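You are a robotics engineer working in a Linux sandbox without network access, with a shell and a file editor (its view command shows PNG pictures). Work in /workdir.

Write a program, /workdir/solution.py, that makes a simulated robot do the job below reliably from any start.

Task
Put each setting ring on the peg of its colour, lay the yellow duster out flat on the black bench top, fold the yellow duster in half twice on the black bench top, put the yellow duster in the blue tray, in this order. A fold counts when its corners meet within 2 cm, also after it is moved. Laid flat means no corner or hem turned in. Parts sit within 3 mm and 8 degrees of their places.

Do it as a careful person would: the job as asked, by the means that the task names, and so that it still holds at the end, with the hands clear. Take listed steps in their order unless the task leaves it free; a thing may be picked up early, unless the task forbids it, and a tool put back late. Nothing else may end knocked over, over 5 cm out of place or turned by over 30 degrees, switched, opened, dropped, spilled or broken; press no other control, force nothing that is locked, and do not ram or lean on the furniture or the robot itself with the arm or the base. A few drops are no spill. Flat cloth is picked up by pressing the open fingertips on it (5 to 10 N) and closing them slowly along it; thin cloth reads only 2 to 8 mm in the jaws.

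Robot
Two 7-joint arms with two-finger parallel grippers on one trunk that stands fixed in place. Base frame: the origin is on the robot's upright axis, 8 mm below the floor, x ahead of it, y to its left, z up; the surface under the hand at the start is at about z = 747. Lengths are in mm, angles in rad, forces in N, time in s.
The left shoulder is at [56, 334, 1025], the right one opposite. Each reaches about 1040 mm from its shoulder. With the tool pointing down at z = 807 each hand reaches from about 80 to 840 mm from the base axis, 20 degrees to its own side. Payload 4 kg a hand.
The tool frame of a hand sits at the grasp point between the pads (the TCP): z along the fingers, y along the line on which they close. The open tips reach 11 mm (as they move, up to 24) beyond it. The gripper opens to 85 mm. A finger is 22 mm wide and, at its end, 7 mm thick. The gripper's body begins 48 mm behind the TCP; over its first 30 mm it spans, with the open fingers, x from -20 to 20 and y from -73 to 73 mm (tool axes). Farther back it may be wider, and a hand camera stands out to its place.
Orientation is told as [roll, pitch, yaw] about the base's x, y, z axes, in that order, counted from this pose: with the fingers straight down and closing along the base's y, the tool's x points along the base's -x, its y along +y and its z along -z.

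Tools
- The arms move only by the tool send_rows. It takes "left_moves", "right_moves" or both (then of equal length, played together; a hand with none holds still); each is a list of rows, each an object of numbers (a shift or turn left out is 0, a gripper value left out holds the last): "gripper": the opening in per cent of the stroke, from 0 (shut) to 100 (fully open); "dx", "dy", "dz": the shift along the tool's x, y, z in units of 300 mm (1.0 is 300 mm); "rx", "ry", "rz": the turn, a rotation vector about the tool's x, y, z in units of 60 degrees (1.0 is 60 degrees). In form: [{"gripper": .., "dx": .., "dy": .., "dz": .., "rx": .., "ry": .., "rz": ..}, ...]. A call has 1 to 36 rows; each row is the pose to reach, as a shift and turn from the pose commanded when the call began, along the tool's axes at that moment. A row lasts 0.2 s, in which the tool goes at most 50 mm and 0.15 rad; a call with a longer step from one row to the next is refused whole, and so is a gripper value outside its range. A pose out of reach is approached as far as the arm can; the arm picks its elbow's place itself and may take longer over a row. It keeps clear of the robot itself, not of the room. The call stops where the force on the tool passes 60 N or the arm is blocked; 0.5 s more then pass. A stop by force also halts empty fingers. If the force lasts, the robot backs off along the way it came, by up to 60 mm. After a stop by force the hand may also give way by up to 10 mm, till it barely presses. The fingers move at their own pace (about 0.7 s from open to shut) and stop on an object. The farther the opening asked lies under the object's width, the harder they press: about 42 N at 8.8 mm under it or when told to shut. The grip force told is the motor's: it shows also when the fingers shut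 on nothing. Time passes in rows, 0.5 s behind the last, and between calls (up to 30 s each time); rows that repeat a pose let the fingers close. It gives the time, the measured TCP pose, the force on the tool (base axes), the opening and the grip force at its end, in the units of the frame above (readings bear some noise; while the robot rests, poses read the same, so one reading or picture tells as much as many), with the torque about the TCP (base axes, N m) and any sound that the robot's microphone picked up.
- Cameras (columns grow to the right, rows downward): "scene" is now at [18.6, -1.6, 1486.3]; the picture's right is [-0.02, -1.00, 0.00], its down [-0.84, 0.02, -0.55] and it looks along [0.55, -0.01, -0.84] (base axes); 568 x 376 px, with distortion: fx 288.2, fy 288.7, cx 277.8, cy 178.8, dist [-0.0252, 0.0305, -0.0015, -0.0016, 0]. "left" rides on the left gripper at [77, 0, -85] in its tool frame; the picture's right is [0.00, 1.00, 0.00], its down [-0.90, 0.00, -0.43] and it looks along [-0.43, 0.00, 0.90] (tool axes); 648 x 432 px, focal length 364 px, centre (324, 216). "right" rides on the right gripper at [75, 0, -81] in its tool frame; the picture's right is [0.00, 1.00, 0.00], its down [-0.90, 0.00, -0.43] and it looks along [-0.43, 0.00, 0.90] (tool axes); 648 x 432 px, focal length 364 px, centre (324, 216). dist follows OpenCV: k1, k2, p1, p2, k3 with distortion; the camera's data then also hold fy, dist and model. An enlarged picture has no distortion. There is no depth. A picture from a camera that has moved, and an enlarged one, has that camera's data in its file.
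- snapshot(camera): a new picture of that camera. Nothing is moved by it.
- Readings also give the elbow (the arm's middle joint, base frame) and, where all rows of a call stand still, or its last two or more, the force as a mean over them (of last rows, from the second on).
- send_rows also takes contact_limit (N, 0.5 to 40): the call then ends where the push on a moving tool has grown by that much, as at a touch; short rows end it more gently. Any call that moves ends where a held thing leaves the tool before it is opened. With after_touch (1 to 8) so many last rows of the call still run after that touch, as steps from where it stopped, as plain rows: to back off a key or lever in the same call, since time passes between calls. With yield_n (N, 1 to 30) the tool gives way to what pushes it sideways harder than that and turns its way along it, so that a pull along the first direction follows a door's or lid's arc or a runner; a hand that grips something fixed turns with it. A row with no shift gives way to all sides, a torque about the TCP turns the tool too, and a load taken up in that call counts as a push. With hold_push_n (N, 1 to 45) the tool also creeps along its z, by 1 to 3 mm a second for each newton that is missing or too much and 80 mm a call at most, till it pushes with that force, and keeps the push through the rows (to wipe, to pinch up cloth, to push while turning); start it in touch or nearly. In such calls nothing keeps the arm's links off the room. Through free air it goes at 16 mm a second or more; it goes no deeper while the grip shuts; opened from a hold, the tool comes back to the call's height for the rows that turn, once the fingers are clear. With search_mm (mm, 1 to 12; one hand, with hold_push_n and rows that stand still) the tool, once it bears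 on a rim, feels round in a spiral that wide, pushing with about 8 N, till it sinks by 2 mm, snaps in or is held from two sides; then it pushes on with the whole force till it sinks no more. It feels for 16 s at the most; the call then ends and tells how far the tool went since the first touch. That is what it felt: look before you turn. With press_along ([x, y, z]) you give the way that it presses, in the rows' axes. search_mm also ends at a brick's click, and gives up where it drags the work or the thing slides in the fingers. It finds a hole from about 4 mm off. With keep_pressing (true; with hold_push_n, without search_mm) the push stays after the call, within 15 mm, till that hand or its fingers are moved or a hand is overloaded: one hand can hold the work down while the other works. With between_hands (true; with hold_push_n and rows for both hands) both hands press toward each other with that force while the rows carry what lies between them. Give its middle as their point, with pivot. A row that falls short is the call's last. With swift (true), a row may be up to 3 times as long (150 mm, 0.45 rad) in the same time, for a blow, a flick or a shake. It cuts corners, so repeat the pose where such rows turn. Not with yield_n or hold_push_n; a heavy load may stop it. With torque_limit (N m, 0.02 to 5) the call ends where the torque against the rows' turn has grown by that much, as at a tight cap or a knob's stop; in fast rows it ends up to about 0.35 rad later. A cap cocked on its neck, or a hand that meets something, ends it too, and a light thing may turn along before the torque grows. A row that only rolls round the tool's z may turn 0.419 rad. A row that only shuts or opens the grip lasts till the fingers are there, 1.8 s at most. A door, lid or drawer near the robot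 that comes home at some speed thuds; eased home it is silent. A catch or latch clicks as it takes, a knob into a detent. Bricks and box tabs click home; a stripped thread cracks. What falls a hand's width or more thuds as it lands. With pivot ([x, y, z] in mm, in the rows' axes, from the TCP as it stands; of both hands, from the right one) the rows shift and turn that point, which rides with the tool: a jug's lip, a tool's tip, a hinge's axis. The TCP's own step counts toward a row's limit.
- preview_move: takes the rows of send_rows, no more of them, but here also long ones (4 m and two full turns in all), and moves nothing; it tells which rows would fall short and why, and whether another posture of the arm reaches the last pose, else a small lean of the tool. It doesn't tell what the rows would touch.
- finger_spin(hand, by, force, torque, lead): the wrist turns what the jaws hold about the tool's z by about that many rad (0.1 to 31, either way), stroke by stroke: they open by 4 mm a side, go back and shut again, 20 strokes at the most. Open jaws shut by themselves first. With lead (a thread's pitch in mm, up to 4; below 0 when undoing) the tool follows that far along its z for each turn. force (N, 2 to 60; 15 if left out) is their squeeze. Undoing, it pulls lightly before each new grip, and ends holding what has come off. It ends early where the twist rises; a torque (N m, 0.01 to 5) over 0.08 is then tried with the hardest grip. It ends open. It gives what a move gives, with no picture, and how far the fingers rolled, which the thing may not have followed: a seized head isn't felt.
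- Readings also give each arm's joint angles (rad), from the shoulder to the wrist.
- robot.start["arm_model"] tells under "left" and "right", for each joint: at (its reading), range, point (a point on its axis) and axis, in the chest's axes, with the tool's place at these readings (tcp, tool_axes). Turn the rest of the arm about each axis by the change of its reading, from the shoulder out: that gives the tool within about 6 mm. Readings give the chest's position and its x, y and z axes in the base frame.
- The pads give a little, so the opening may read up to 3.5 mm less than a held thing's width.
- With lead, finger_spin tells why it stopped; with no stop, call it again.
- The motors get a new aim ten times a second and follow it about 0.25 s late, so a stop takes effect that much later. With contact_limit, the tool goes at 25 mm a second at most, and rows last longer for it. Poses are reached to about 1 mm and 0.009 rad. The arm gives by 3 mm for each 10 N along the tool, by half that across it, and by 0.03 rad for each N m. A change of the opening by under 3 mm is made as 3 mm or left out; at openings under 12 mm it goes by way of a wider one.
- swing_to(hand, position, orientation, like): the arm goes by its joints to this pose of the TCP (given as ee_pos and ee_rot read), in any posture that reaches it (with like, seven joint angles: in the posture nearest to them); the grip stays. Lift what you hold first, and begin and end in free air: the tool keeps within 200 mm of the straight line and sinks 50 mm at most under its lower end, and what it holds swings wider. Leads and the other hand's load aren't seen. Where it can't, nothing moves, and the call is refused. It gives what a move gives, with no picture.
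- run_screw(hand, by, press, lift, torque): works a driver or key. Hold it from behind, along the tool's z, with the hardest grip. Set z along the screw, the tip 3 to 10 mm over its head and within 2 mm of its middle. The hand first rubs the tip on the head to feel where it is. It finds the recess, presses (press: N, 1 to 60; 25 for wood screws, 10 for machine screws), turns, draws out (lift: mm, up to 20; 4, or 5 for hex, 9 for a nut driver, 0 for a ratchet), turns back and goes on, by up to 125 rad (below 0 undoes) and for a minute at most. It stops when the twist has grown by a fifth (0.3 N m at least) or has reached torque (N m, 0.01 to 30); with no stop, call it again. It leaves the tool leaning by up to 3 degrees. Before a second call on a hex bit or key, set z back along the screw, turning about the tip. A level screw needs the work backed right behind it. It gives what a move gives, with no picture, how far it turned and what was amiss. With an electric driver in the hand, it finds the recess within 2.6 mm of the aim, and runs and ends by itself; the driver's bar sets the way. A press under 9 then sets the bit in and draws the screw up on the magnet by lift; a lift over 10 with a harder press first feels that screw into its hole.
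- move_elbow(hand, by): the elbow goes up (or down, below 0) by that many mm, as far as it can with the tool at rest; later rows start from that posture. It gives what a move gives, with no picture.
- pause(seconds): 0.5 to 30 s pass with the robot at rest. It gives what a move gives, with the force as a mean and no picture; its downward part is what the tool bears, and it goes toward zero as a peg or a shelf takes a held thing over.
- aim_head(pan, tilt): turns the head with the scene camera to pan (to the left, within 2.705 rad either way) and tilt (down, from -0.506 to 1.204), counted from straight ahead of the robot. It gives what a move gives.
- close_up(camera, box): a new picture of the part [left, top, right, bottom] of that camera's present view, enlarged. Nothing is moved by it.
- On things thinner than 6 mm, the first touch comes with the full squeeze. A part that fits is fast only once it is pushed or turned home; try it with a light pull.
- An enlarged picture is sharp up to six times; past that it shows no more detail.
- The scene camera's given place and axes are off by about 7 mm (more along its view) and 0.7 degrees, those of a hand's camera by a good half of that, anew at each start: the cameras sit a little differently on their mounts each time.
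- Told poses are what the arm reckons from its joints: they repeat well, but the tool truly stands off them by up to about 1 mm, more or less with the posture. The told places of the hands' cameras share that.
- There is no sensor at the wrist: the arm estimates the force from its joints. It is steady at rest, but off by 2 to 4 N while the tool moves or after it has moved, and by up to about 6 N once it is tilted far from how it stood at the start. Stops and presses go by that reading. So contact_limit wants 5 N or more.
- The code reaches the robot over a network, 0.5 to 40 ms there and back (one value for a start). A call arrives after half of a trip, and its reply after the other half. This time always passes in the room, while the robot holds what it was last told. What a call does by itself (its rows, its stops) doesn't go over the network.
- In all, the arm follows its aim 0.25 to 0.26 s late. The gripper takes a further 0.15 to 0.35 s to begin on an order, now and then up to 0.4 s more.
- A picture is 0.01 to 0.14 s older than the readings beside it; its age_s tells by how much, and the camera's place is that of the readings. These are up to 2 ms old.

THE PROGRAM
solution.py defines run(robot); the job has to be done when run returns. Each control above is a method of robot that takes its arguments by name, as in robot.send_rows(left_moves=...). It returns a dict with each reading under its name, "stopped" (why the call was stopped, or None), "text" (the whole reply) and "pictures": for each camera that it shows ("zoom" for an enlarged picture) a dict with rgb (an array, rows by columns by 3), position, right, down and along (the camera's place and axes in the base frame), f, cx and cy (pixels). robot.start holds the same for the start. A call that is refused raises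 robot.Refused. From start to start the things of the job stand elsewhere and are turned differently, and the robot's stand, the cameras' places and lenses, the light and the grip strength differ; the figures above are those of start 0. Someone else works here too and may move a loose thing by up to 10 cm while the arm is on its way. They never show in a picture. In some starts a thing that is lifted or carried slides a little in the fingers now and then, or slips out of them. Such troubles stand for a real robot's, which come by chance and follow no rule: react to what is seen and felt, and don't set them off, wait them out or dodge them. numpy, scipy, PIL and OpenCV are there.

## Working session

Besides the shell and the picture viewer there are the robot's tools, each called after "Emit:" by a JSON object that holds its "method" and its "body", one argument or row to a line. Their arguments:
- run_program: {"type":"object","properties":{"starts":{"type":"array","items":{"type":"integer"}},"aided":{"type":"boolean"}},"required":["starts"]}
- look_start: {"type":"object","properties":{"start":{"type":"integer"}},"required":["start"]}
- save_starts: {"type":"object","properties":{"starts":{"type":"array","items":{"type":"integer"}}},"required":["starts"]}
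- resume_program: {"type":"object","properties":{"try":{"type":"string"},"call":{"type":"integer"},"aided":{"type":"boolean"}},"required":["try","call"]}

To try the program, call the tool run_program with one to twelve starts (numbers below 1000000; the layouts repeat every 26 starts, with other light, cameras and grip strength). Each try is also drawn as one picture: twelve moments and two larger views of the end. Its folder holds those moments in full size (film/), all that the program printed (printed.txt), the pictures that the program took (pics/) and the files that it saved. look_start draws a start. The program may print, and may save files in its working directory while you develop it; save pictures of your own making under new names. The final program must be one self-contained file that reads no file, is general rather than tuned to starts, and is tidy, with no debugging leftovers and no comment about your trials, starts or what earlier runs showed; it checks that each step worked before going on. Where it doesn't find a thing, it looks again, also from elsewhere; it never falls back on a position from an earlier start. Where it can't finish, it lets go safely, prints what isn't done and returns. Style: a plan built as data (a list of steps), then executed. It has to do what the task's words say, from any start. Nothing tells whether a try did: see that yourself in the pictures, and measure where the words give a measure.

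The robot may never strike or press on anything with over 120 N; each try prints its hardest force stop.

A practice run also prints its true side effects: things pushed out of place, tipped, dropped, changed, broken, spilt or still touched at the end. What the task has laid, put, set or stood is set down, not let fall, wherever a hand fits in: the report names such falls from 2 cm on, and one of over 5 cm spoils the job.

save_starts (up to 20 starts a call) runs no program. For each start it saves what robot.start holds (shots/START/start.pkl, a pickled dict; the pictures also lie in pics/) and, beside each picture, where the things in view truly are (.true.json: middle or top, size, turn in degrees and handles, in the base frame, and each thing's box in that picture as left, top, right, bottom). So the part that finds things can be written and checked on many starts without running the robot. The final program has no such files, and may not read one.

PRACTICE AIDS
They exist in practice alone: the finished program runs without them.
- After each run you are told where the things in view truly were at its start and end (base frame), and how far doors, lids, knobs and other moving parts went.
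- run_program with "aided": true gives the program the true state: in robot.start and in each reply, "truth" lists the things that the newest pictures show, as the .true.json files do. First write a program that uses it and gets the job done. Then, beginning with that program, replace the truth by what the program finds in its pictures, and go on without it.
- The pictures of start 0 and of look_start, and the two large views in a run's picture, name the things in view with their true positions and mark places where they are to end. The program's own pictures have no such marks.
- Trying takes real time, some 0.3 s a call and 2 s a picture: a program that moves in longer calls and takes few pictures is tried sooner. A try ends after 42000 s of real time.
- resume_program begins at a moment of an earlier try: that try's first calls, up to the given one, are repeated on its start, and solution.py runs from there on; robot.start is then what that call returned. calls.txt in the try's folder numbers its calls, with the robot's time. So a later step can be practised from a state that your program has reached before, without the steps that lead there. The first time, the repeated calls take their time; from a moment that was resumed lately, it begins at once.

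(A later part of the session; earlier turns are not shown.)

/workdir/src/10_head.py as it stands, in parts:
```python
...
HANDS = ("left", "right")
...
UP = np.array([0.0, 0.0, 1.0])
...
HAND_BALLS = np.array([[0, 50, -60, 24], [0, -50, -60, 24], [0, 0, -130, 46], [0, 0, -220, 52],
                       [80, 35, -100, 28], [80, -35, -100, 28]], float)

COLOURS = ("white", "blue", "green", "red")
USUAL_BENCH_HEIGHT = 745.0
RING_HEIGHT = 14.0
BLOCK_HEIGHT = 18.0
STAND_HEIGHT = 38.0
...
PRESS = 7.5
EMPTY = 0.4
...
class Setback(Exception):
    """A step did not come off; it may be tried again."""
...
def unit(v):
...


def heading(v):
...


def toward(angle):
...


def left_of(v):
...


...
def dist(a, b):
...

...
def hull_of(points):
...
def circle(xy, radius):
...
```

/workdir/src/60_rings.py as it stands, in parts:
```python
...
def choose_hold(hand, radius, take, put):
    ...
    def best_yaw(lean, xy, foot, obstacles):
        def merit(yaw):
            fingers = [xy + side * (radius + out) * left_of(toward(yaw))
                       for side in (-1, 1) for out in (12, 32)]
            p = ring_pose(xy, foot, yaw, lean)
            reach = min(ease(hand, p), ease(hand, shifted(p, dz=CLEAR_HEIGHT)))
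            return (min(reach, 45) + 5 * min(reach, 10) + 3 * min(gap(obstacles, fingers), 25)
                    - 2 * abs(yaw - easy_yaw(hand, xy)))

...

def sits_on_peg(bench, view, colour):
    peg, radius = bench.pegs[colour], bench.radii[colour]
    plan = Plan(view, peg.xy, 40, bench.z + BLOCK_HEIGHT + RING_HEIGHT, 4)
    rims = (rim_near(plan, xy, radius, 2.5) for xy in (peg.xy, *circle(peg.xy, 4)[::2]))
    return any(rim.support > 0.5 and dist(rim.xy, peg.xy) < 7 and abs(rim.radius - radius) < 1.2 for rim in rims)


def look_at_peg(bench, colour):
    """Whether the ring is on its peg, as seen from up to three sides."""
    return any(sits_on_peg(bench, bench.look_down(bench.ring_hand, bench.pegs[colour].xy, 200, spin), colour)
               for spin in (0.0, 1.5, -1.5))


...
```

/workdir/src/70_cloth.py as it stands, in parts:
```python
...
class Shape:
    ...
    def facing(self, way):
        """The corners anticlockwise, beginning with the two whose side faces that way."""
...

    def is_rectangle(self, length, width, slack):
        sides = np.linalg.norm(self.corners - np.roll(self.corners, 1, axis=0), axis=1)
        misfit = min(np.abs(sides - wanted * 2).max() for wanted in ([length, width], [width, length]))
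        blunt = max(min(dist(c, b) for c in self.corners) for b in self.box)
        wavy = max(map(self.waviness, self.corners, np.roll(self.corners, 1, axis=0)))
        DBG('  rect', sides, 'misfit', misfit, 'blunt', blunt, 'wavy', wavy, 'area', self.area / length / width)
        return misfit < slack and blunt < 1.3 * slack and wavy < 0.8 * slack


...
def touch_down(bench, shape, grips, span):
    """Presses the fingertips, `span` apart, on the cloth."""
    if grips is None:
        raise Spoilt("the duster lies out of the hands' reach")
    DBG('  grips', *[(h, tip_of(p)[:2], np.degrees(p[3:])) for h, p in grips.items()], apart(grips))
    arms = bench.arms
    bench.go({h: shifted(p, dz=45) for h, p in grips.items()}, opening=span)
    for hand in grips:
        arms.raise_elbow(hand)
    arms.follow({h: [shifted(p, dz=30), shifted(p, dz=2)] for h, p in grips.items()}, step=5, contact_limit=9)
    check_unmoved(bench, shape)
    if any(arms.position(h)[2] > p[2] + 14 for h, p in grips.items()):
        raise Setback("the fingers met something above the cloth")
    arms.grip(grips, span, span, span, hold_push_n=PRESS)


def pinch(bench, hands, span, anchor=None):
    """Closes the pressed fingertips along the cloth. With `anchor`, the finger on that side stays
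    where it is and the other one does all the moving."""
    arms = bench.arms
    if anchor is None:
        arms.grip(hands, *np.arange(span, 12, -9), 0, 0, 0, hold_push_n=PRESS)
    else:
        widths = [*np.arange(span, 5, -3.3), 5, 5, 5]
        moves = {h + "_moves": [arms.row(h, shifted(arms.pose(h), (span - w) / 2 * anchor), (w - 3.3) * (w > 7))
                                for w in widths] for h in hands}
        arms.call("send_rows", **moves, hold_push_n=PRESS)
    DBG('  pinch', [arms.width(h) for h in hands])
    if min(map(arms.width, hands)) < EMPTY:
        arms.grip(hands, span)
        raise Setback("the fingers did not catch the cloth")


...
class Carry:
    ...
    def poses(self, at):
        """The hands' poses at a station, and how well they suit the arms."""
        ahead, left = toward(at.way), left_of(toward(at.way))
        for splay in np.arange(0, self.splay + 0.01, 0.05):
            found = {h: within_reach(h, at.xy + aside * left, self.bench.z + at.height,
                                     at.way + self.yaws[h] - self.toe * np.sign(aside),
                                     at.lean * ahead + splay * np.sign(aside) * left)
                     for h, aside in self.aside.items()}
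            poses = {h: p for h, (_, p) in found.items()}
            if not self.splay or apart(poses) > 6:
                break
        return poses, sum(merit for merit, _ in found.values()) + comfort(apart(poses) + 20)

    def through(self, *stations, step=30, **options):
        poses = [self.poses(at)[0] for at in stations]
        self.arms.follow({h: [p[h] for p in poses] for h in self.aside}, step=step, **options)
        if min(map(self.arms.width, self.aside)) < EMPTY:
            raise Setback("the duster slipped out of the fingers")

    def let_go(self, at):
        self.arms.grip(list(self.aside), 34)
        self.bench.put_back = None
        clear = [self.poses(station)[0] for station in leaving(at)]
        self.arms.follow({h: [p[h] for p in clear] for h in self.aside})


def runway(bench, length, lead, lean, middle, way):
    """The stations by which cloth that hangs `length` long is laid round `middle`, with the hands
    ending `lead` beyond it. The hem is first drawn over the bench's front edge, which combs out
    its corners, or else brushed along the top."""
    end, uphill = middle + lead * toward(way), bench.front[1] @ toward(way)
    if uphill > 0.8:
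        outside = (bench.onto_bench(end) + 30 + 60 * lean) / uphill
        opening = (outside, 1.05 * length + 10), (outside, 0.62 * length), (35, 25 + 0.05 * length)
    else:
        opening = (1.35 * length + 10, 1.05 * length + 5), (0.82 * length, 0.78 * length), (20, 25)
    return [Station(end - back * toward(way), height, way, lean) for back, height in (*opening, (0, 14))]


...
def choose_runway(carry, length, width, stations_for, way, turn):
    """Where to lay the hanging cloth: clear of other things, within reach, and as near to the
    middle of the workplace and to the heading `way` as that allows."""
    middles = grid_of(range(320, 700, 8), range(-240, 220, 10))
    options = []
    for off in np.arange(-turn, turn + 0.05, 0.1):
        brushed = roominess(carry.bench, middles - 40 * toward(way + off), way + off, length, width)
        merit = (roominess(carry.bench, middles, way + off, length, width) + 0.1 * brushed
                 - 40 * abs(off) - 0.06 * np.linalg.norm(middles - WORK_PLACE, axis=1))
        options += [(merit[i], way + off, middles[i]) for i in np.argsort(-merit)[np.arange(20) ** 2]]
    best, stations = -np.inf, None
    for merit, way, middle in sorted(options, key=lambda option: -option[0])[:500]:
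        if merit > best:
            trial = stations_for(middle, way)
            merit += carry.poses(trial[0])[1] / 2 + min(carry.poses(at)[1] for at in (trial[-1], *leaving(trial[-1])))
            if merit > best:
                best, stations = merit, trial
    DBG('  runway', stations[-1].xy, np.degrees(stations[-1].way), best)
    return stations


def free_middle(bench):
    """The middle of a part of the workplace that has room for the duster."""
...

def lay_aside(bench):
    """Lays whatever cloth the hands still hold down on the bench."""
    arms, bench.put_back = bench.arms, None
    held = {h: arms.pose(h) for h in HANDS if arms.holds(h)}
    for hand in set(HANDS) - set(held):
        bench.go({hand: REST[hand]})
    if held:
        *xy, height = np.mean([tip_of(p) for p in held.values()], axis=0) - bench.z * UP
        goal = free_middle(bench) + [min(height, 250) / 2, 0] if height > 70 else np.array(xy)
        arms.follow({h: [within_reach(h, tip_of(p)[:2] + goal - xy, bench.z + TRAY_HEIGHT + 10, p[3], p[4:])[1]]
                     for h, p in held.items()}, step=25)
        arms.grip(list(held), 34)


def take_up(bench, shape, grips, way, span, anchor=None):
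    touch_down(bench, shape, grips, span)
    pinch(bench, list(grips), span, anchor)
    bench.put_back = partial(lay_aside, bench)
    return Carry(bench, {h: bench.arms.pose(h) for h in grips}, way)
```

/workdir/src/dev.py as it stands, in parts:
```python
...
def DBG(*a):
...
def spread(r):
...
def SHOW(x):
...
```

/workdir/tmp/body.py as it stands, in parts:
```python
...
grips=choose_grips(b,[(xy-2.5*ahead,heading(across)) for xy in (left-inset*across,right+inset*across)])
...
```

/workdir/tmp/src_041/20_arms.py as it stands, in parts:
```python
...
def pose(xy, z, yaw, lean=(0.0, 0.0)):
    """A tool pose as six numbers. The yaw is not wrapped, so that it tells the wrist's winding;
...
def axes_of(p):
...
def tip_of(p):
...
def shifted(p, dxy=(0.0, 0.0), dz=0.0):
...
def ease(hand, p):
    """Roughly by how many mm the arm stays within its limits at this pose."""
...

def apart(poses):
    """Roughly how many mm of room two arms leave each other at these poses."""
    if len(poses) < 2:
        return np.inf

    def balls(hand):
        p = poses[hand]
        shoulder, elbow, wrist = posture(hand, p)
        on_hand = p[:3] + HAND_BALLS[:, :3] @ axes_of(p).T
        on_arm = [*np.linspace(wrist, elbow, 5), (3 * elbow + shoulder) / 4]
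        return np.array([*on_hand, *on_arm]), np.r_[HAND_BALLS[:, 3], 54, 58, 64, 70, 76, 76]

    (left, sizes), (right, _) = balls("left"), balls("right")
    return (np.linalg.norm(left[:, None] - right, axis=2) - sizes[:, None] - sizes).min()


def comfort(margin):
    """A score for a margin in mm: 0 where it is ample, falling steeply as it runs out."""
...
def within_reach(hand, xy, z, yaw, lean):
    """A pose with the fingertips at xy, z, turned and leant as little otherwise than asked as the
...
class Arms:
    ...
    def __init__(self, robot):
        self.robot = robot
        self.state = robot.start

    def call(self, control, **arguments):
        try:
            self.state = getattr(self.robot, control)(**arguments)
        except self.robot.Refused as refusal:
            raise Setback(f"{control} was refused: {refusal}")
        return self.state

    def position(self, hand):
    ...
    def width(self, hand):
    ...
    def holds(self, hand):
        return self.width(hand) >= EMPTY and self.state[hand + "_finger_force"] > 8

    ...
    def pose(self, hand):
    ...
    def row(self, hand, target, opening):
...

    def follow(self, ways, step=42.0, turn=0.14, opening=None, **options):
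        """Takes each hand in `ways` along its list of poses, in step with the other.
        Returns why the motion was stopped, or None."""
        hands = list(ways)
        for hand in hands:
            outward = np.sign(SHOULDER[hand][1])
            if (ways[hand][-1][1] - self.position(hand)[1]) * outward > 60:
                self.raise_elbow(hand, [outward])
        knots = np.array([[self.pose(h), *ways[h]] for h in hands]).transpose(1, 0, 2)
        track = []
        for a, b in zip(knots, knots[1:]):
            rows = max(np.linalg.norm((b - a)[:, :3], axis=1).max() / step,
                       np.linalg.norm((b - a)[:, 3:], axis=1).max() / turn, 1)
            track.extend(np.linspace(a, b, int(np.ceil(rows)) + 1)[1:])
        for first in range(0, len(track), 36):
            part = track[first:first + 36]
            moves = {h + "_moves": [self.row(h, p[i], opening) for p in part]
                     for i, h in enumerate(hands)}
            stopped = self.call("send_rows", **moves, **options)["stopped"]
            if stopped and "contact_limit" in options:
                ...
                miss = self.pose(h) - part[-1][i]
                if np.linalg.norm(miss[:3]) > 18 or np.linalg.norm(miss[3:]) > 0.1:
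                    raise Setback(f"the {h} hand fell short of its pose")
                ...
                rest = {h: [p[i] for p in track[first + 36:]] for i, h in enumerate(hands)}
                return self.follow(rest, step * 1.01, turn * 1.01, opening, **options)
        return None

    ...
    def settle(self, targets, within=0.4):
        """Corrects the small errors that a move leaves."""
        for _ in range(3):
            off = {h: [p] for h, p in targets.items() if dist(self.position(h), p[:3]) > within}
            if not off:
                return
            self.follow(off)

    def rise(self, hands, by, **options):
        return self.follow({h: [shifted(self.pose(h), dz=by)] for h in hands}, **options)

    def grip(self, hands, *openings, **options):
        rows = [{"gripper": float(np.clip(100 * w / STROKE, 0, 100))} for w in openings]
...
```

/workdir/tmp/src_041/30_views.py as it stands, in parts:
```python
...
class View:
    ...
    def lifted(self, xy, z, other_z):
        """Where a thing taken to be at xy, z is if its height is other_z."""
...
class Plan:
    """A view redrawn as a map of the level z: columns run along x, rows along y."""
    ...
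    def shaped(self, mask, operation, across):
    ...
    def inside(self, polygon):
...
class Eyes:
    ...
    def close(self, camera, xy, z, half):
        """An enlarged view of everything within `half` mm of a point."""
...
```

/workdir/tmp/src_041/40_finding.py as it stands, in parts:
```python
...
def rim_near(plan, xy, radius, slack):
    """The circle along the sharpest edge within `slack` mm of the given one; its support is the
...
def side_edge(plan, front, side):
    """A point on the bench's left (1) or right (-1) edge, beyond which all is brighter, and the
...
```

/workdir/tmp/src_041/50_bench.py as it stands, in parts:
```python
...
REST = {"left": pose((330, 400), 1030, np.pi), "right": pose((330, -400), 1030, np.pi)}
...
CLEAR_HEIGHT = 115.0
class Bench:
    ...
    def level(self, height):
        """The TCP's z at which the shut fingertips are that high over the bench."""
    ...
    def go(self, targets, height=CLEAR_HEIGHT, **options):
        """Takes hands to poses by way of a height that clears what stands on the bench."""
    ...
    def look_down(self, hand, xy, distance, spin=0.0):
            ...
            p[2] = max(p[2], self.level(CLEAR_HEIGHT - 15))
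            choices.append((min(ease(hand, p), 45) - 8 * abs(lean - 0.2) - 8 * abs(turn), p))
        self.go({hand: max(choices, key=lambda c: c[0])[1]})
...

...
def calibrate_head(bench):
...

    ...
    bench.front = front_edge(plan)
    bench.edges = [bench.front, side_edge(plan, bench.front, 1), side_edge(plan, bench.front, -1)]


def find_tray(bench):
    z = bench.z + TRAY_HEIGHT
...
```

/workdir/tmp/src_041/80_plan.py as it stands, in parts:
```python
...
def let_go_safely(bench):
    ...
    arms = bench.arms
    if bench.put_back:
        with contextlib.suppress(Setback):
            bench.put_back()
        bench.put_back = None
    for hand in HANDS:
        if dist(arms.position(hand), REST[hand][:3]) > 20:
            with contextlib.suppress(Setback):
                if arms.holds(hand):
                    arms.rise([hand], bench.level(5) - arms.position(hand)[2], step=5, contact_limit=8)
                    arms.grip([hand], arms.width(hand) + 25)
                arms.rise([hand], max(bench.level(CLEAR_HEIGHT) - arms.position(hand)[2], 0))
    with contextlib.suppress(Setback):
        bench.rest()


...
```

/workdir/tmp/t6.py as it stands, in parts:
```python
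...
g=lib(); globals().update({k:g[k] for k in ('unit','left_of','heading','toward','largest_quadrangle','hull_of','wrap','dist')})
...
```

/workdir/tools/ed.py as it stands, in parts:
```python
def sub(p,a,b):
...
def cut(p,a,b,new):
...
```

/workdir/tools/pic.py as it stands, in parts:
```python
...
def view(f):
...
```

```bash
cd /workdir; export PYTHONPATH=$PYTHONPATH:tools; rm -rf tmp/src_050; cp -r src tmp/src_050; python3 - <<'E'
from ed import *
cut('60_rings.py','def sits_on_peg','def look_at_peg','''def is_shaded(bench, view, peg):
    """Whether the pale part round a peg is uneven, as a ring is and a bare white disc is not."""
    plan = Plan(view, peg.xy, 30, bench.z + BLOCK_HEIGHT, 4)
    pin = hull_of([*circle(peg.xy, 5), *circle(view.lifted(peg.xy, bench.z + STAND_HEIGHT, plan.z), 5)])
    disc = plan.inside(circle(peg.xy, peg.radius)) & ~plan.inside(pin)
    light = (plan.saturation < 0.2) & (plan.value > 0.5 * plan.value[disc].max())
    shades = plan.value[disc & plan.shaped(light, cv2.MORPH_ERODE, 4)]
    return len(shades) > 50 and np.percentile(shades, 10) < 0.9 * np.percentile(shades, 90)


def sits_on_peg(bench, view, colour):
    peg, radius = bench.pegs[colour], bench.radii[colour]
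    plan = Plan(view, peg.xy, 40, bench.z + BLOCK_HEIGHT + RING_HEIGHT, 4)
    least = 0.45 if colour == "white" and is_shaded(bench, view, peg) else 0.72
    rims = (rim_near(plan, xy, radius, 2.5) for xy in (peg.xy, *circle(peg.xy, 4)[::2]))
    return any(rim.support > least and dist(rim.xy, peg.xy) < 7 and abs(rim.radius - radius) < 1.2 for rim in rims)


''')
# arms: wall and shoulders
sub('20_arms.py','''def apart(poses):''','''def hand_balls(p):
    return p[:3] + HAND_BALLS[:, :3] @ axes_of(p).T


def apart(poses):''')
sub('20_arms.py','''        on_hand = p[:3] + HAND_BALLS[:, :3] @ axes_of(p).T
        on_arm = [*np.linspace(wrist, elbow, 5), (3 * elbow + shoulder) / 4]
        return np.array([*on_hand, *on_arm]), np.r_[HAND_BALLS[:, 3], 54, 58, 64, 70, 76, 76]''','''        on_arm = [*np.linspace(wrist, elbow, 5), *np.linspace(elbow, shoulder, 5)[1:]]
        return np.array([*hand_balls(p), *on_arm]), np.r_[HAND_BALLS[:, 3], ARM_RADII]''')
sub('10_head.py','''
COLOURS =''','''ARM_RADII = (54, 58, 64, 70, 76, 76, 76, 80, 95)

COLOURS =''')
sub('20_arms.py','''        self.state = robot.start
''','''        self.state = robot.start
        self.wall = np.array([0.0, -600.0]), np.array([0.0, 1.0])

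    def wall_room(self, p):
        """How far a hand at this pose stays from the wall beside the bench."""
        point, inward = self.wall
        return ((hand_balls(p)[:, :2] - point) @ inward - HAND_BALLS[:, 3]).min()
''')
sub('20_arms.py','''        track = []
''','''        if any(self.wall_room(p) < min(self.wall_room(here) - 3, 0) for knot in knots for p, here in zip(knot, knots[0])):
            raise Setback("the hand would come too near to the wall")
        track = []
''')
sub('20_arms.py','def follow(self, ways, step=42.0, turn=0.14, opening=None, **options):','def follow(self, ways, step=42.0, turn=0.14, opening=None, slack=18, **options):')
sub('20_arms.py','if np.linalg.norm(miss[:3]) > 18 or np.linalg.norm(miss[3:]) > 0.1:','if max(np.linalg.norm(miss[:3]), 180 * np.linalg.norm(miss[3:])) > slack:')
sub('20_arms.py','turn * 1.01, opening, **options)','turn * 1.01, opening, slack, **options)')
sub('50_bench.py','''side_edge(plan, bench.front, -1)]
''','''side_edge(plan, bench.front, -1)]
    point, inward = bench.edges[-1]
    bench.arms.wall = point - 30 * inward, inward
''')
sub('50_bench.py','choices.append((min(ease(hand, p), 45) -','choices.append((min(ease(hand, p), self.arms.wall_room(p), 45) -')
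# cloth
sub('70_cloth.py','''    def is_rectangle(''','''    def frame(self, way):
        """The rectangle that fits the middle parts of the four sides: its middle, the direction
        of its side nearest to the heading `way`, its length that way and its width."""
        corners, ends = self.facing(way), []
        for a, b in zip(corners, np.roll(corners, -1, axis=0)):
            along, inward = (self.outline - a) @ (b - a) / dist(a, b) ** 2, left_of(unit(b - a))
            depth = (self.outline - a) @ inward
            ends.append([a + share * (b - a) + inward * np.median(depth[(abs(along - share) < 0.17) & (depth < 60)])
                         for share in (0.27, 0.73)])
        (far, left, near, right), runs = np.mean(ends, axis=1), np.diff(ends, axis=1)[:, 0]
        ahead = unit(runs[3] - runs[1] + left_of(runs[2] - runs[0]))
        middle = (far + near) @ ahead / 2 * ahead + (left + right) @ left_of(ahead) / 2 * left_of(ahead)
        return middle, ahead, (far - near) @ ahead, (left - right) @ left_of(ahead)

    def is_rectangle(''')
sub('70_cloth.py','reach = min(ease(hand, p), ease(hand, shifted(p, dz=CLEAR_HEIGHT)))','reach = min(ease(hand, p), ease(hand, shifted(p, dz=CLEAR_HEIGHT)), bench.arms.wall_room(p))')
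sub('70_cloth.py','> p[2] + 14 for','> p[2] + 27 for')
sub('70_cloth.py','''bench.go({h: shifted(p, dz=45) for h, p in grips.items()}, opening=span)''','''bench.go({h: shifted(p, dz=50) for h, p in grips.items()}, opening=span)''')
cut('70_cloth.py','def pinch(','    DBG(\'  pinch','''def stroke(arms, hands, shifts, openings):
    """Slides the pressed fingertips along the cloth while they open or close."""
    moves = {h + "_moves": [arms.row(h, shifted(arms.pose(h), shift), opening)
                            for shift, opening in zip(shifts, openings)] for h in hands}
    arms.call("send_rows", **moves, hold_push_n=PRESS)


def pinch(bench, hands, span, anchor=None):
    """Closes the pressed fingertips along the cloth. With `anchor`, the finger on that side stays
    where it is and the other one does all the moving."""
    arms = bench.arms
    if anchor is None:
        arms.grip(hands, *np.arange(span, 12, -9), 0, 0, 0, hold_push_n=PRESS)
    else:
        widths = np.r_[np.arange(span, 8, -3.3), 8, 8, 8]
        stroke(arms, hands, np.outer(span - widths, anchor) / 2, (widths - 3.3) * (widths > 8))
''')
sub('70_cloth.py','apart(poses) > 6:','apart(poses) > 15:')
sub('70_cloth.py','''        return poses, sum(merit for merit, _ in found.values()) + comfort(apart(poses) + 20)''','''        room = min(apart(poses) + 20, *map(self.arms.wall_room, poses.values()))
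        return poses, sum(merit for merit, _ in found.values()) + comfort(room)''')
sub('70_cloth.py','step=step, **options)\n        if min(map','step=step, slack=45, **options)\n        if min(map')
sub('70_cloth.py','''    def let_go(self, at):''','''    def spread(self, at, span):
        """Sets the pinched ridge down backward, so that the flap beyond it points ahead, then
        smooths the ridge out with the opening fingertips and draws it on to the station."""
        ahead, hands, run = toward(at.way), list(self.aside), span / 2 + 52
        self.through(at._replace(xy=at.xy - (run - 30) * ahead, height=at.height + 38))
        SHOW(self.bench.eyes.close("scene", at.xy - 100 * ahead, self.bench.z, 110 * len(hands) + 20))
        self.through(at._replace(xy=at.xy - run * ahead), step=10)
        stroke(self.arms, hands, np.zeros((3, 2)), [None] * 3)
        SHOW(self.bench.eyes.close("scene", at.xy - 100 * ahead, self.bench.z, 110 * len(hands) + 20))
        gone = np.r_[0, 0, np.arange(0, span / 2, 3), np.linspace(span / 2, run, 8)]
        stroke(self.arms, hands, np.outer(gone, ahead), np.minimum(14 + 2 * gone, span + 4))
        self.bench.put_back = None
        self.arms.rise(hands, 40)

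    def let_go(self, at):''')
sub('70_cloth.py','def runway(bench, length, lead, lean, middle, way):','def runway(bench, length, lead, lean, middle, way, brush=0.35):')
sub('70_cloth.py','opening = (1.35 * length + 10, 1.05 * length + 5), (0.82 * length, 0.78 * length), (20, 25)','opening = ((1 + brush) * length + 10, 1.05 * length + 5), ((0.58 + 0.7 * brush) * length, 0.78 * length), (20, 25)')
sub('70_cloth.py','range(-240, 220, 10))\n    options','range(-280, 340, 10))\n    options')
cut('70_cloth.py','def lay_aside','def take_up','''def lay_aside(bench):
    """Lays whatever cloth the hands still hold down on the bench."""
    arms = bench.arms
    held = {h: arms.pose(h) for h in HANDS if arms.holds(h)}
    for hand in set(HANDS) - set(held):
        bench.go({hand: REST[hand]}, opening=34)
    if held:
        *xy, height = np.mean([tip_of(p) for p in held.values()], axis=0) - bench.z * UP
        middle = free_middle(bench)
        way = [(middle - [130, 0], height), (middle + [min(height, 300) / 2, 0], 35)] if height > 75 else [(xy, 35)]
        arms.follow({h: [within_reach(h, tip_of(p)[:2] + to - xy, bench.z + up, p[3], p[4:])[1] for to, up in way]
                     for h, p in held.items()}, step=25, slack=80)
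        arms.grip(list(held), 34)
    bench.put_back = None


''')
sub('80_plan.py','''    if bench.put_back:
        with contextlib.suppress(Setback):
            bench.put_back()
        bench.put_back = None
    for hand in HANDS:
        if dist(arms.position(hand), REST[hand][:3]) > 20:
            with contextlib.suppress(Setback):
                if arms.holds(hand):
                    arms.rise([hand], bench.level(5) - arms.position(hand)[2], step=5, contact_limit=8)
                    arms.grip([hand], arms.width(hand) + 25)
                arms.rise([hand], max(bench.level(CLEAR_HEIGHT) - arms.position(hand)[2], 0))
''','''    for _ in range(3):
        if bench.put_back:
            with contextlib.suppress(Setback):
                bench.put_back()
    bench.put_back = None
    for hand in filter(arms.holds, HANDS):
        with contextlib.suppress(Setback):
            arms.rise([hand], bench.level(5) - arms.position(hand)[2], step=5, contact_limit=8)
        arms.grip([hand], arms.width(hand) + 25)
''')
sub('20_arms.py','''        return self.width(hand) >= EMPTY and self.state[hand + "_finger_force"] > 8''','''        return self.width(hand) >= EMPTY and (self.width(hand) < 12 or self.state[hand + "_finger_force"] > 8)''')
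E
cat >> tmp/t6.py <<'E'
        sh=g['Shape'].__new__(g['Shape']); sh.outline=o; sh.corners=q; m,a,Ln,Wd=sh.frame(heading(ahead)); hs=dist(*P)/2
        print('NEW',run[5:],'F2' if 'again' in part[:40] else 'F1',T[0][0],np.array([(m+s*hs*left_of(a)-C0.mean(0))@axis for s in(1,-1)]),'shift',np.array([(m+s*hs*left_of(a)-p)@axis for s,p in zip((1,-1),P)]),w[0],round(d@left_of(toward(way))),round(Ln),round(Wd))
E
python3 tmp/t6.py 041 044 050 | grep NEW | sort -k3,3 -s | cut -c5- | sed 's/start//'
```

```text
041_26 F1 228 [-1.4 -1. ] shift [4.7 2.1] [2.0, 2.3] 3 358 360
041_31 F1 133 [-3.6  0.1] shift [2.8 0.7] [4.0, 3.2] -5 356 361
041_35 F1 180 [-3.5  0.3] shift [2.6 1.1] [3.6, 3.9] -6 356 359
041_35 F1 289 [ 3.7 -1.9] shift [3.3 5.6] [5.3, 2.0] 7 354 359
041_4 F1 179 [ 0.8 -3.2] shift [0.4 0.1] [2.4, 2.8] 6 358 358
041_8 F1 152 [2.4 2.2] shift [10.   2.5] [2.5, 2.5] -5 342 338
044_26 F1 29 [-1.2 -1. ] shift [3.7 1.7] [2.0, 2.3] -5 359 361
050_27 F1 287 [-0.8 -2.9] shift [5.1 2.6] [2.9, 2.9] 11 357 360
050_27 F1 415 [-3.3 -2.5] shift [0.7 1.5] [2.9, 2.3] -3 355 359
050_28 F1 160 [ 0.7 -0.2] shift [4.3 1.3] [1.9, 1.9] -2 359 360
050_28 F1 323 [ 6.2 -3.4] shift [3.7 2.6] [3.1, 1.9] -3 359 358
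050_28 F1 554 [-0.4  1. ] shift [2.5 2.1] [2.9, 1.9] -6 359 361
050_32 F1 146 [ 0.4 -2.1] shift [-0.8  5. ] [2.4, 3.2] -8 353 350
050_33 F1 163 [-0.3  2.1] shift [1.8 3.5] [2.3, 2.1] -4 360 362
050_34 F1 479 [-1.1  0.9] shift [4.7 1.6] [2.0, 2.3] -6 358 359
050_39 F1 409 [-1.7  4.8] shift [ 7.4 -0.5] [2.3, 2.0] -22 362 333
050_39 F1 506 [ 3.2 -2.9] shift [2.9 5.3] [2.0, 2.0] 7 355 359
050_39 F1 640 [-0. -3.] shift [3.5 0.6] [2.0, 2.0] -10 357 362
050_41 F1 147 [-0.8 -1.8] shift [1.9 4.4] [2.6, 1.9] -2 356 352
041_26 F2 243 [3.4 4.3] shift [6.  0.6] [3.5, 3.5] -14 359 183
041_31 F2 146 [ 1.2 -0.1] shift [-3.8 -2. ] [4.0, 4.0] 18 363 181
041_35 F2 193 [ 0.3 -0.6] shift [-3.1 -1.8] [3.6, 5.9] 8 362 182
041_35 F2 302 [ -2.3 -11.1] shift [ 2.8 -1.7] [4.5, 4.5] -2 359 181
041_4 F2 193 [3.  3.8] shift [ 0.8 -1.7] [3.6, 9.6] -13 359 184
041_8 F2 165 [1.2 2.3] shift [-2.8 -1.6] [4.0, 6.8] 9 354 182
044_26 F2 42 [1.6 1. ] shift [-0.5 -0.5] [6.7, 3.2] 0 364 182
050_27 F2 303 [ 0.3 -1.8] shift [ 2.7 -1.5] [3.6, 6.0] 2 362 180
050_27 F2 431 [3.8 3.3] shift [ 2.8 -0.8] [4.0, 4.0] 16 364 181
050_28 F2 173 [2.2 2. ] shift [-2.1 -2.1] [5.5, 10.1] -23 361 181
050_28 F2 336 [2.6 2.7] shift [-0.7 -1.7] [4.1, 3.6] 2 364 183
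050_28 F2 567 [1.4 0.4] shift [ 0.2 -0.8] [3.6, 4.1] 1 363 182
050_32 F2 159 [1.5 1.2] shift [-2.4 -2.1] [9.6, 3.6] 23 362 181
050_33 F2 177 [1.7 1.8] shift [-0.3 -2.3] [3.7, 8.7] -20 364 183
050_34 F2 494 [1.4 0.5] shift [1.3 0.3] [3.3, 3.3] -10 362 182
050_39 F2 422 [-4.4 -5.6] shift [-1.1 -7.1] [3.2, 6.8] 18 367 183
050_39 F2 519 [3.8 3.7] shift [ 2.4 -3.7] [3.6, 8.5] -22 361 181
050_39 F2 653 [0.7 2.9] shift [ 5.6 -2.4] [5.9, 3.6] -34 368 181
050_41 F2 161 [-1.2 -1.1] shift [ 1.7 -3.8] [3.8, 5.1] -9 363 183
```

```bash
cd /workdir && wc -l src/*.py && cat src/10_head.py src/20_arms.py
```

```text
  106 src/10_head.py
  222 src/20_arms.py
  158 src/30_views.py
  127 src/40_finding.py
  234 src/50_bench.py
  317 src/60_rings.py
  339 src/70_cloth.py
  145 src/75_flat.py
   97 src/78_fold.py
   66 src/80_plan.py
   80 src/base0.py
  103 src/dev.py
 1994 total
import contextlib
import itertools
from collections import Counter, namedtuple
from functools import partial

import cv2
import numpy as np
from scipy import ndimage
from scipy.optimize import least_squares
from scipy.spatial.transform import Rotation

HANDS = ("left", "right")
SHOULDER = {"left": np.array([60.0, 330.0]), "right": np.array([60.0, -330.0])}
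SHOULDER_HEIGHT, UPPER_ARM, FOREARM, HAND_LENGTH = 1025.0, 421.0, 314.0, 310.0
ELBOW_ROOM = 510.0
FINGERS_DOWN = np.diag([-1.0, 1.0, -1.0])
UP = np.array([0.0, 0.0, 1.0])
STROKE = 85.0
TIP = 24.5
HEAD_AIM = (0.0, 0.95)

# the hand and its camera as balls: x, y, z in the tool's axes and the radius
HAND_BALLS = np.array([[0, 50, -60, 24], [0, -50, -60, 24], [0, 0, -130, 46], [0, 0, -220, 52],
                       [80, 35, -100, 28], [80, -35, -100, 28]], float)
ARM_RADII = (54, 58, 64, 70, 76, 76, 76, 80, 95)

COLOURS = ("white", "blue", "green", "red")
USUAL_BENCH_HEIGHT = 745.0
RING_HEIGHT = 14.0
BLOCK_HEIGHT = 18.0
STAND_HEIGHT = 38.0
TRAY_HEIGHT = 25.0

LARGEST_SIDE = 360.0
PRESS = 7.5
EMPTY = 0.4
FOUR_LAYERS = 5.5
WORK_PLACE = np.array([450.0, 60.0])

# hue, half the width of its range (degrees) and least saturation
HUES = {"red": (358, 16, 0.35), "green": (135, 40, 0.25), "blue": (218, 28, 0.3),
        "yellow": (51, 13, 0.45), "warm": (40, 28, 0.2)}


class Setback(Exception):
    """A step did not come off; it may be tried again."""


class Spoilt(Setback):
    """What an earlier step brought about no longer holds."""


def unit(v):
    v = np.asarray(v, float)
    return v / max(np.linalg.norm(v), 1e-9)


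def heading(v):
    return float(np.arctan2(v[1], v[0]))


def toward(angle):
    return np.array([np.cos(angle), np.sin(angle)])


def left_of(v):
    return np.array([-v[1], v[0]])


def wrap(angle):
    return (angle + np.pi) % (2 * np.pi) - np.pi


def dist(a, b):
    return float(np.linalg.norm(np.asarray(a, float) - np.asarray(b, float)))


def grid_of(xs, ys):
    return np.array(list(itertools.product(xs, ys)), float)


def hull_of(points):
    return cv2.convexHull(np.asarray(points, np.float32))[:, 0].astype(float)


def box_round(points):
    """The corners of the smallest rectangle round the points, anticlockwise."""
    corners = cv2.boxPoints(cv2.minAreaRect(np.asarray(points, np.float32))).astype(float)
    return corners[np.argsort([heading(c) for c in corners - corners.mean(axis=0)])]


def length_and_width(box):
    """The sides of a rectangle as vectors, the longer first."""
    return sorted((box[1] - box[0], box[2] - box[1]), key=np.linalg.norm, reverse=True)


def gap(outlines, points):
    """The least distance from the points to the outlines; below 0 if one lies within."""
    return min((-cv2.pointPolygonTest(np.float32(outline), (float(x), float(y)), True)
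                for outline in outlines for x, y in np.reshape(points, (-1, 2))), default=1e3)


def circle(xy, radius):
    return xy + radius * toward(np.linspace(0, 2 * np.pi, 16, endpoint=False)).T



# ---------------------------------------------------------------------------------------------
# Moving the arms
# ---------------------------------------------------------------------------------------------

def pose(xy, z, yaw, lean=(0.0, 0.0)):
    """A tool pose as six numbers. The yaw is not wrapped, so that it tells the wrist's winding;
    lean is the way (base x, y) in which the hand's body tips from the vertical, in rad."""
    return np.array([xy[0], xy[1], z, yaw, lean[0], lean[1]], float)


def axes_of(p):
    tip_over = Rotation.from_rotvec([-p[5], p[4], 0.0])
    return (tip_over * Rotation.from_euler("z", p[3])).as_matrix() @ FINGERS_DOWN


def fingers_of(p):
    """The way in which the fingers point."""
    lean = np.hypot(p[4], p[5])
    return -np.array([*(p[4:] * np.sinc(lean / np.pi)), np.cos(lean)])


def tip_of(p):
    return p[:3] + TIP * fingers_of(p)


def tip_pose(xy, z, yaw, lean=(0.0, 0.0)):
    """The pose that has the shut fingertips at xy, z."""
    p = pose(xy, z, yaw, lean)
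    p[:3] -= TIP * fingers_of(p)
    return p


def shifted(p, dxy=(0.0, 0.0), dz=0.0):
    return p + np.array([dxy[0], dxy[1], dz, 0.0, 0.0, 0.0])


def nearer_hand(xy):
    return min(HANDS, key=lambda hand: dist(SHOULDER[hand], xy))


def easy_yaw(hand, xy):
    """The yaw at which the wrist is in the middle of its range."""
    return np.pi + heading(np.asarray(xy)[:2] - SHOULDER[hand])


def wound(hand, xy, yaw):
    """The same yaw, counted so that it lies in the wrist's range."""
    middle = easy_yaw(hand, xy)
    return middle + wrap(yaw - middle)


def posture(hand, p):
    """Where the shoulder, the raised elbow and the wrist are at this pose."""
    shoulder = np.array([*SHOULDER[hand], SHOULDER_HEIGHT])
    wrist = p[:3] - HAND_LENGTH * fingers_of(p)
    reach, line = dist(wrist, shoulder), unit(wrist - shoulder)
    along = np.clip((FOREARM ** 2 + reach ** 2 - UPPER_ARM ** 2) / (2 * FOREARM * reach), -1, 1)
    forearm = along * line - np.sqrt(1 - along ** 2) * unit(UP - line[2] * line)
    return shoulder, wrist - FOREARM * forearm, wrist


def ease(hand, p):
    """Roughly by how many mm the arm stays within its limits at this pose."""
    shoulder, elbow, wrist = posture(hand, p)
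    reach = dist(wrist, shoulder)
    bend = np.arccos(np.clip(unit(wrist - elbow) @ unit(p[:3] - wrist), -1, 1))
    twist = abs(p[3] - easy_yaw(hand, wrist))
    return min(reach - 230, 728 - reach, 300 * (1.98 - bend), 150 * (2.95 - twist),
               ELBOW_ROOM - abs(elbow[1]))


def hand_balls(p):
    return p[:3] + HAND_BALLS[:, :3] @ axes_of(p).T


def apart(poses):
    """Roughly how many mm of room two arms leave each other at these poses."""
    if len(poses) < 2:
        return np.inf

    def balls(hand):
        p = poses[hand]
        shoulder, elbow, wrist = posture(hand, p)
        on_arm = [*np.linspace(wrist, elbow, 5), *np.linspace(elbow, shoulder, 5)[1:]]
        return np.array([*hand_balls(p), *on_arm]), np.r_[HAND_BALLS[:, 3], ARM_RADII]

    (left, sizes), (right, _) = balls("left"), balls("right")
    return (np.linalg.norm(left[:, None] - right, axis=2) - sizes[:, None] - sizes).min()


def comfort(margin):
    """A score for a margin in mm: 0 where it is ample, falling steeply as it runs out."""
    return np.minimum(margin - 30, 0) + 5 * np.minimum(margin - 10, 0)


def within_reach(hand, xy, z, yaw, lean):
    """A pose with the fingertips at xy, z, turned and leant as little otherwise than asked as the
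    arm needs. Returns its score and the pose."""
    easy, choices = easy_yaw(hand, xy), []
    turned = np.clip(yaw, easy - 2.7, easy + 2.7)
    for extra in (0, 0.15, -0.15, 0.3, -0.3, 0.45, 0.6, 0.75):
        p = tip_pose(xy, z, turned, lean + extra * unit(SHOULDER[hand] - xy))
        score = comfort(ease(hand, p))
        choices.append((score - 40 * abs(extra) - 60 * abs(turned - yaw), p))
        if score == 0:
            break
    return max(choices, key=lambda choice: choice[0])


class Arms:
    """Moves the hands through poses given in the base frame."""

    def __init__(self, robot):
        self.robot = robot
        self.state = robot.start
        self.wall = np.array([0.0, -600.0]), np.array([0.0, 1.0])

    def wall_room(self, p):
        """How far a hand at this pose stays from the wall beside the bench."""
        point, inward = self.wall
        return ((hand_balls(p)[:, :2] - point) @ inward - HAND_BALLS[:, 3]).min()

    def call(self, control, **arguments):
        try:
            self.state = getattr(self.robot, control)(**arguments)
        except self.robot.Refused as refusal:
            raise Setback(f"{control} was refused: {refusal}")
        return self.state

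    def position(self, hand):
        return np.array(self.state[hand + "_ee_pos"], float)

    def axes(self, hand):
        return Rotation.from_euler("xyz", self.state[hand + "_ee_rot"]).as_matrix() @ FINGERS_DOWN

    def width(self, hand):
        return self.state[hand + "_width"]

    def holds(self, hand):
        return self.width(hand) >= EMPTY and (self.width(hand) < 12 or self.state[hand + "_finger_force"] > 8)

    def force(self, hand):
        return np.array(self.state.get(hand + "_mean force", self.state[hand + "_contact_force"]))

    def pose(self, hand):
        place, axes = self.position(hand), self.axes(hand)
        back = -axes[:, 2]
        lean = unit(back[:2]) * np.arccos(np.clip(back[2], -1, 1))
        upright = Rotation.from_rotvec([lean[1], -lean[0], 0.0]).as_matrix() @ axes
        roll = self.state[hand + "_joint angles"][6]
        rough = easy_yaw(hand, place) + (roll if hand == "right" else -roll)
        return pose(place, place[2], rough + wrap(heading(-upright[:, 0]) - rough), lean)

    def row(self, hand, target, opening):
        axes = self.axes(hand)
        shift = axes.T @ (target[:3] - self.position(hand)) / 300
        turn = Rotation.from_matrix(axes.T @ axes_of(target)).as_rotvec() / (np.pi / 3)
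        row = dict(zip(("dx", "dy", "dz", "rx", "ry", "rz"), map(float, [*shift, *turn])))
        if opening is not None:
            row["gripper"] = float(np.clip(100 * opening / STROKE, 0, 100))
        return row

    def raise_elbow(self, hand, sides=(-1, 1)):
        """Raises an elbow that has swung down to one of these sides (1 is the left)."""
        swing = self.state[hand + "_elbow"][1] - posture(hand, self.pose(hand))[1][1]
        if abs(swing) > 45 and np.sign(swing) in sides:
            with contextlib.suppress(Setback):
                self.call("move_elbow", hand=hand, by=250)

    def follow(self, ways, step=42.0, turn=0.14, opening=None, slack=18, **options):
        """Takes each hand in `ways` along its list of poses, in step with the other.
        Returns why the motion was stopped, or None."""
        hands = list(ways)
        for hand in hands:
            outward = np.sign(SHOULDER[hand][1])
            if (ways[hand][-1][1] - self.position(hand)[1]) * outward > 60:
                self.raise_elbow(hand, [outward])
        knots = np.array([[self.pose(h), *ways[h]] for h in hands]).transpose(1, 0, 2)
        if any(self.wall_room(p) < min(self.wall_room(here) - 3, 0) for knot in knots for p, here in zip(knot, knots[0])):
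            raise Setback("the hand would come too near to the wall")
        track = []
        for a, b in zip(knots, knots[1:]):
            rows = max(np.linalg.norm((b - a)[:, :3], axis=1).max() / step,
                       np.linalg.norm((b - a)[:, 3:], axis=1).max() / turn, 1)
            track.extend(np.linspace(a, b, int(np.ceil(rows)) + 1)[1:])
        for first in range(0, len(track), 36):
            part = track[first:first + 36]
            moves = {h + "_moves": [self.row(h, p[i], opening) for p in part]
                     for i, h in enumerate(hands)}
            stopped = self.call("send_rows", **moves, **options)["stopped"]
            if stopped and "contact_limit" in options:
                return stopped
            if stopped:
                raise Setback(stopped)
            for i, h in enumerate(hands):
                miss = self.pose(h) - part[-1][i]
                if max(np.linalg.norm(miss[:3]), 180 * np.linalg.norm(miss[3:])) > slack:
                    raise Setback(f"the {h} hand fell short of its pose")
            if first + 36 < len(track):
                rest = {h: [p[i] for p in track[first + 36:]] for i, h in enumerate(hands)}
                return self.follow(rest, step * 1.01, turn * 1.01, opening, slack, **options)
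        return None

    def move(self, hand, *poses, **options):
        return self.follow({hand: poses}, **options)

    def settle(self, targets, within=0.4):
        """Corrects the small errors that a move leaves."""
        for _ in range(3):
            off = {h: [p] for h, p in targets.items() if dist(self.position(h), p[:3]) > within}
            if not off:
                return
            self.follow(off)

    def rise(self, hands, by, **options):
        return self.follow({h: [shifted(self.pose(h), dz=by)] for h in hands}, **options)

    def grip(self, hands, *openings, **options):
        rows = [{"gripper": float(np.clip(100 * w / STROKE, 0, 100))} for w in openings]
        return self.call("send_rows", **{h + "_moves": rows for h in hands}, **options)
```

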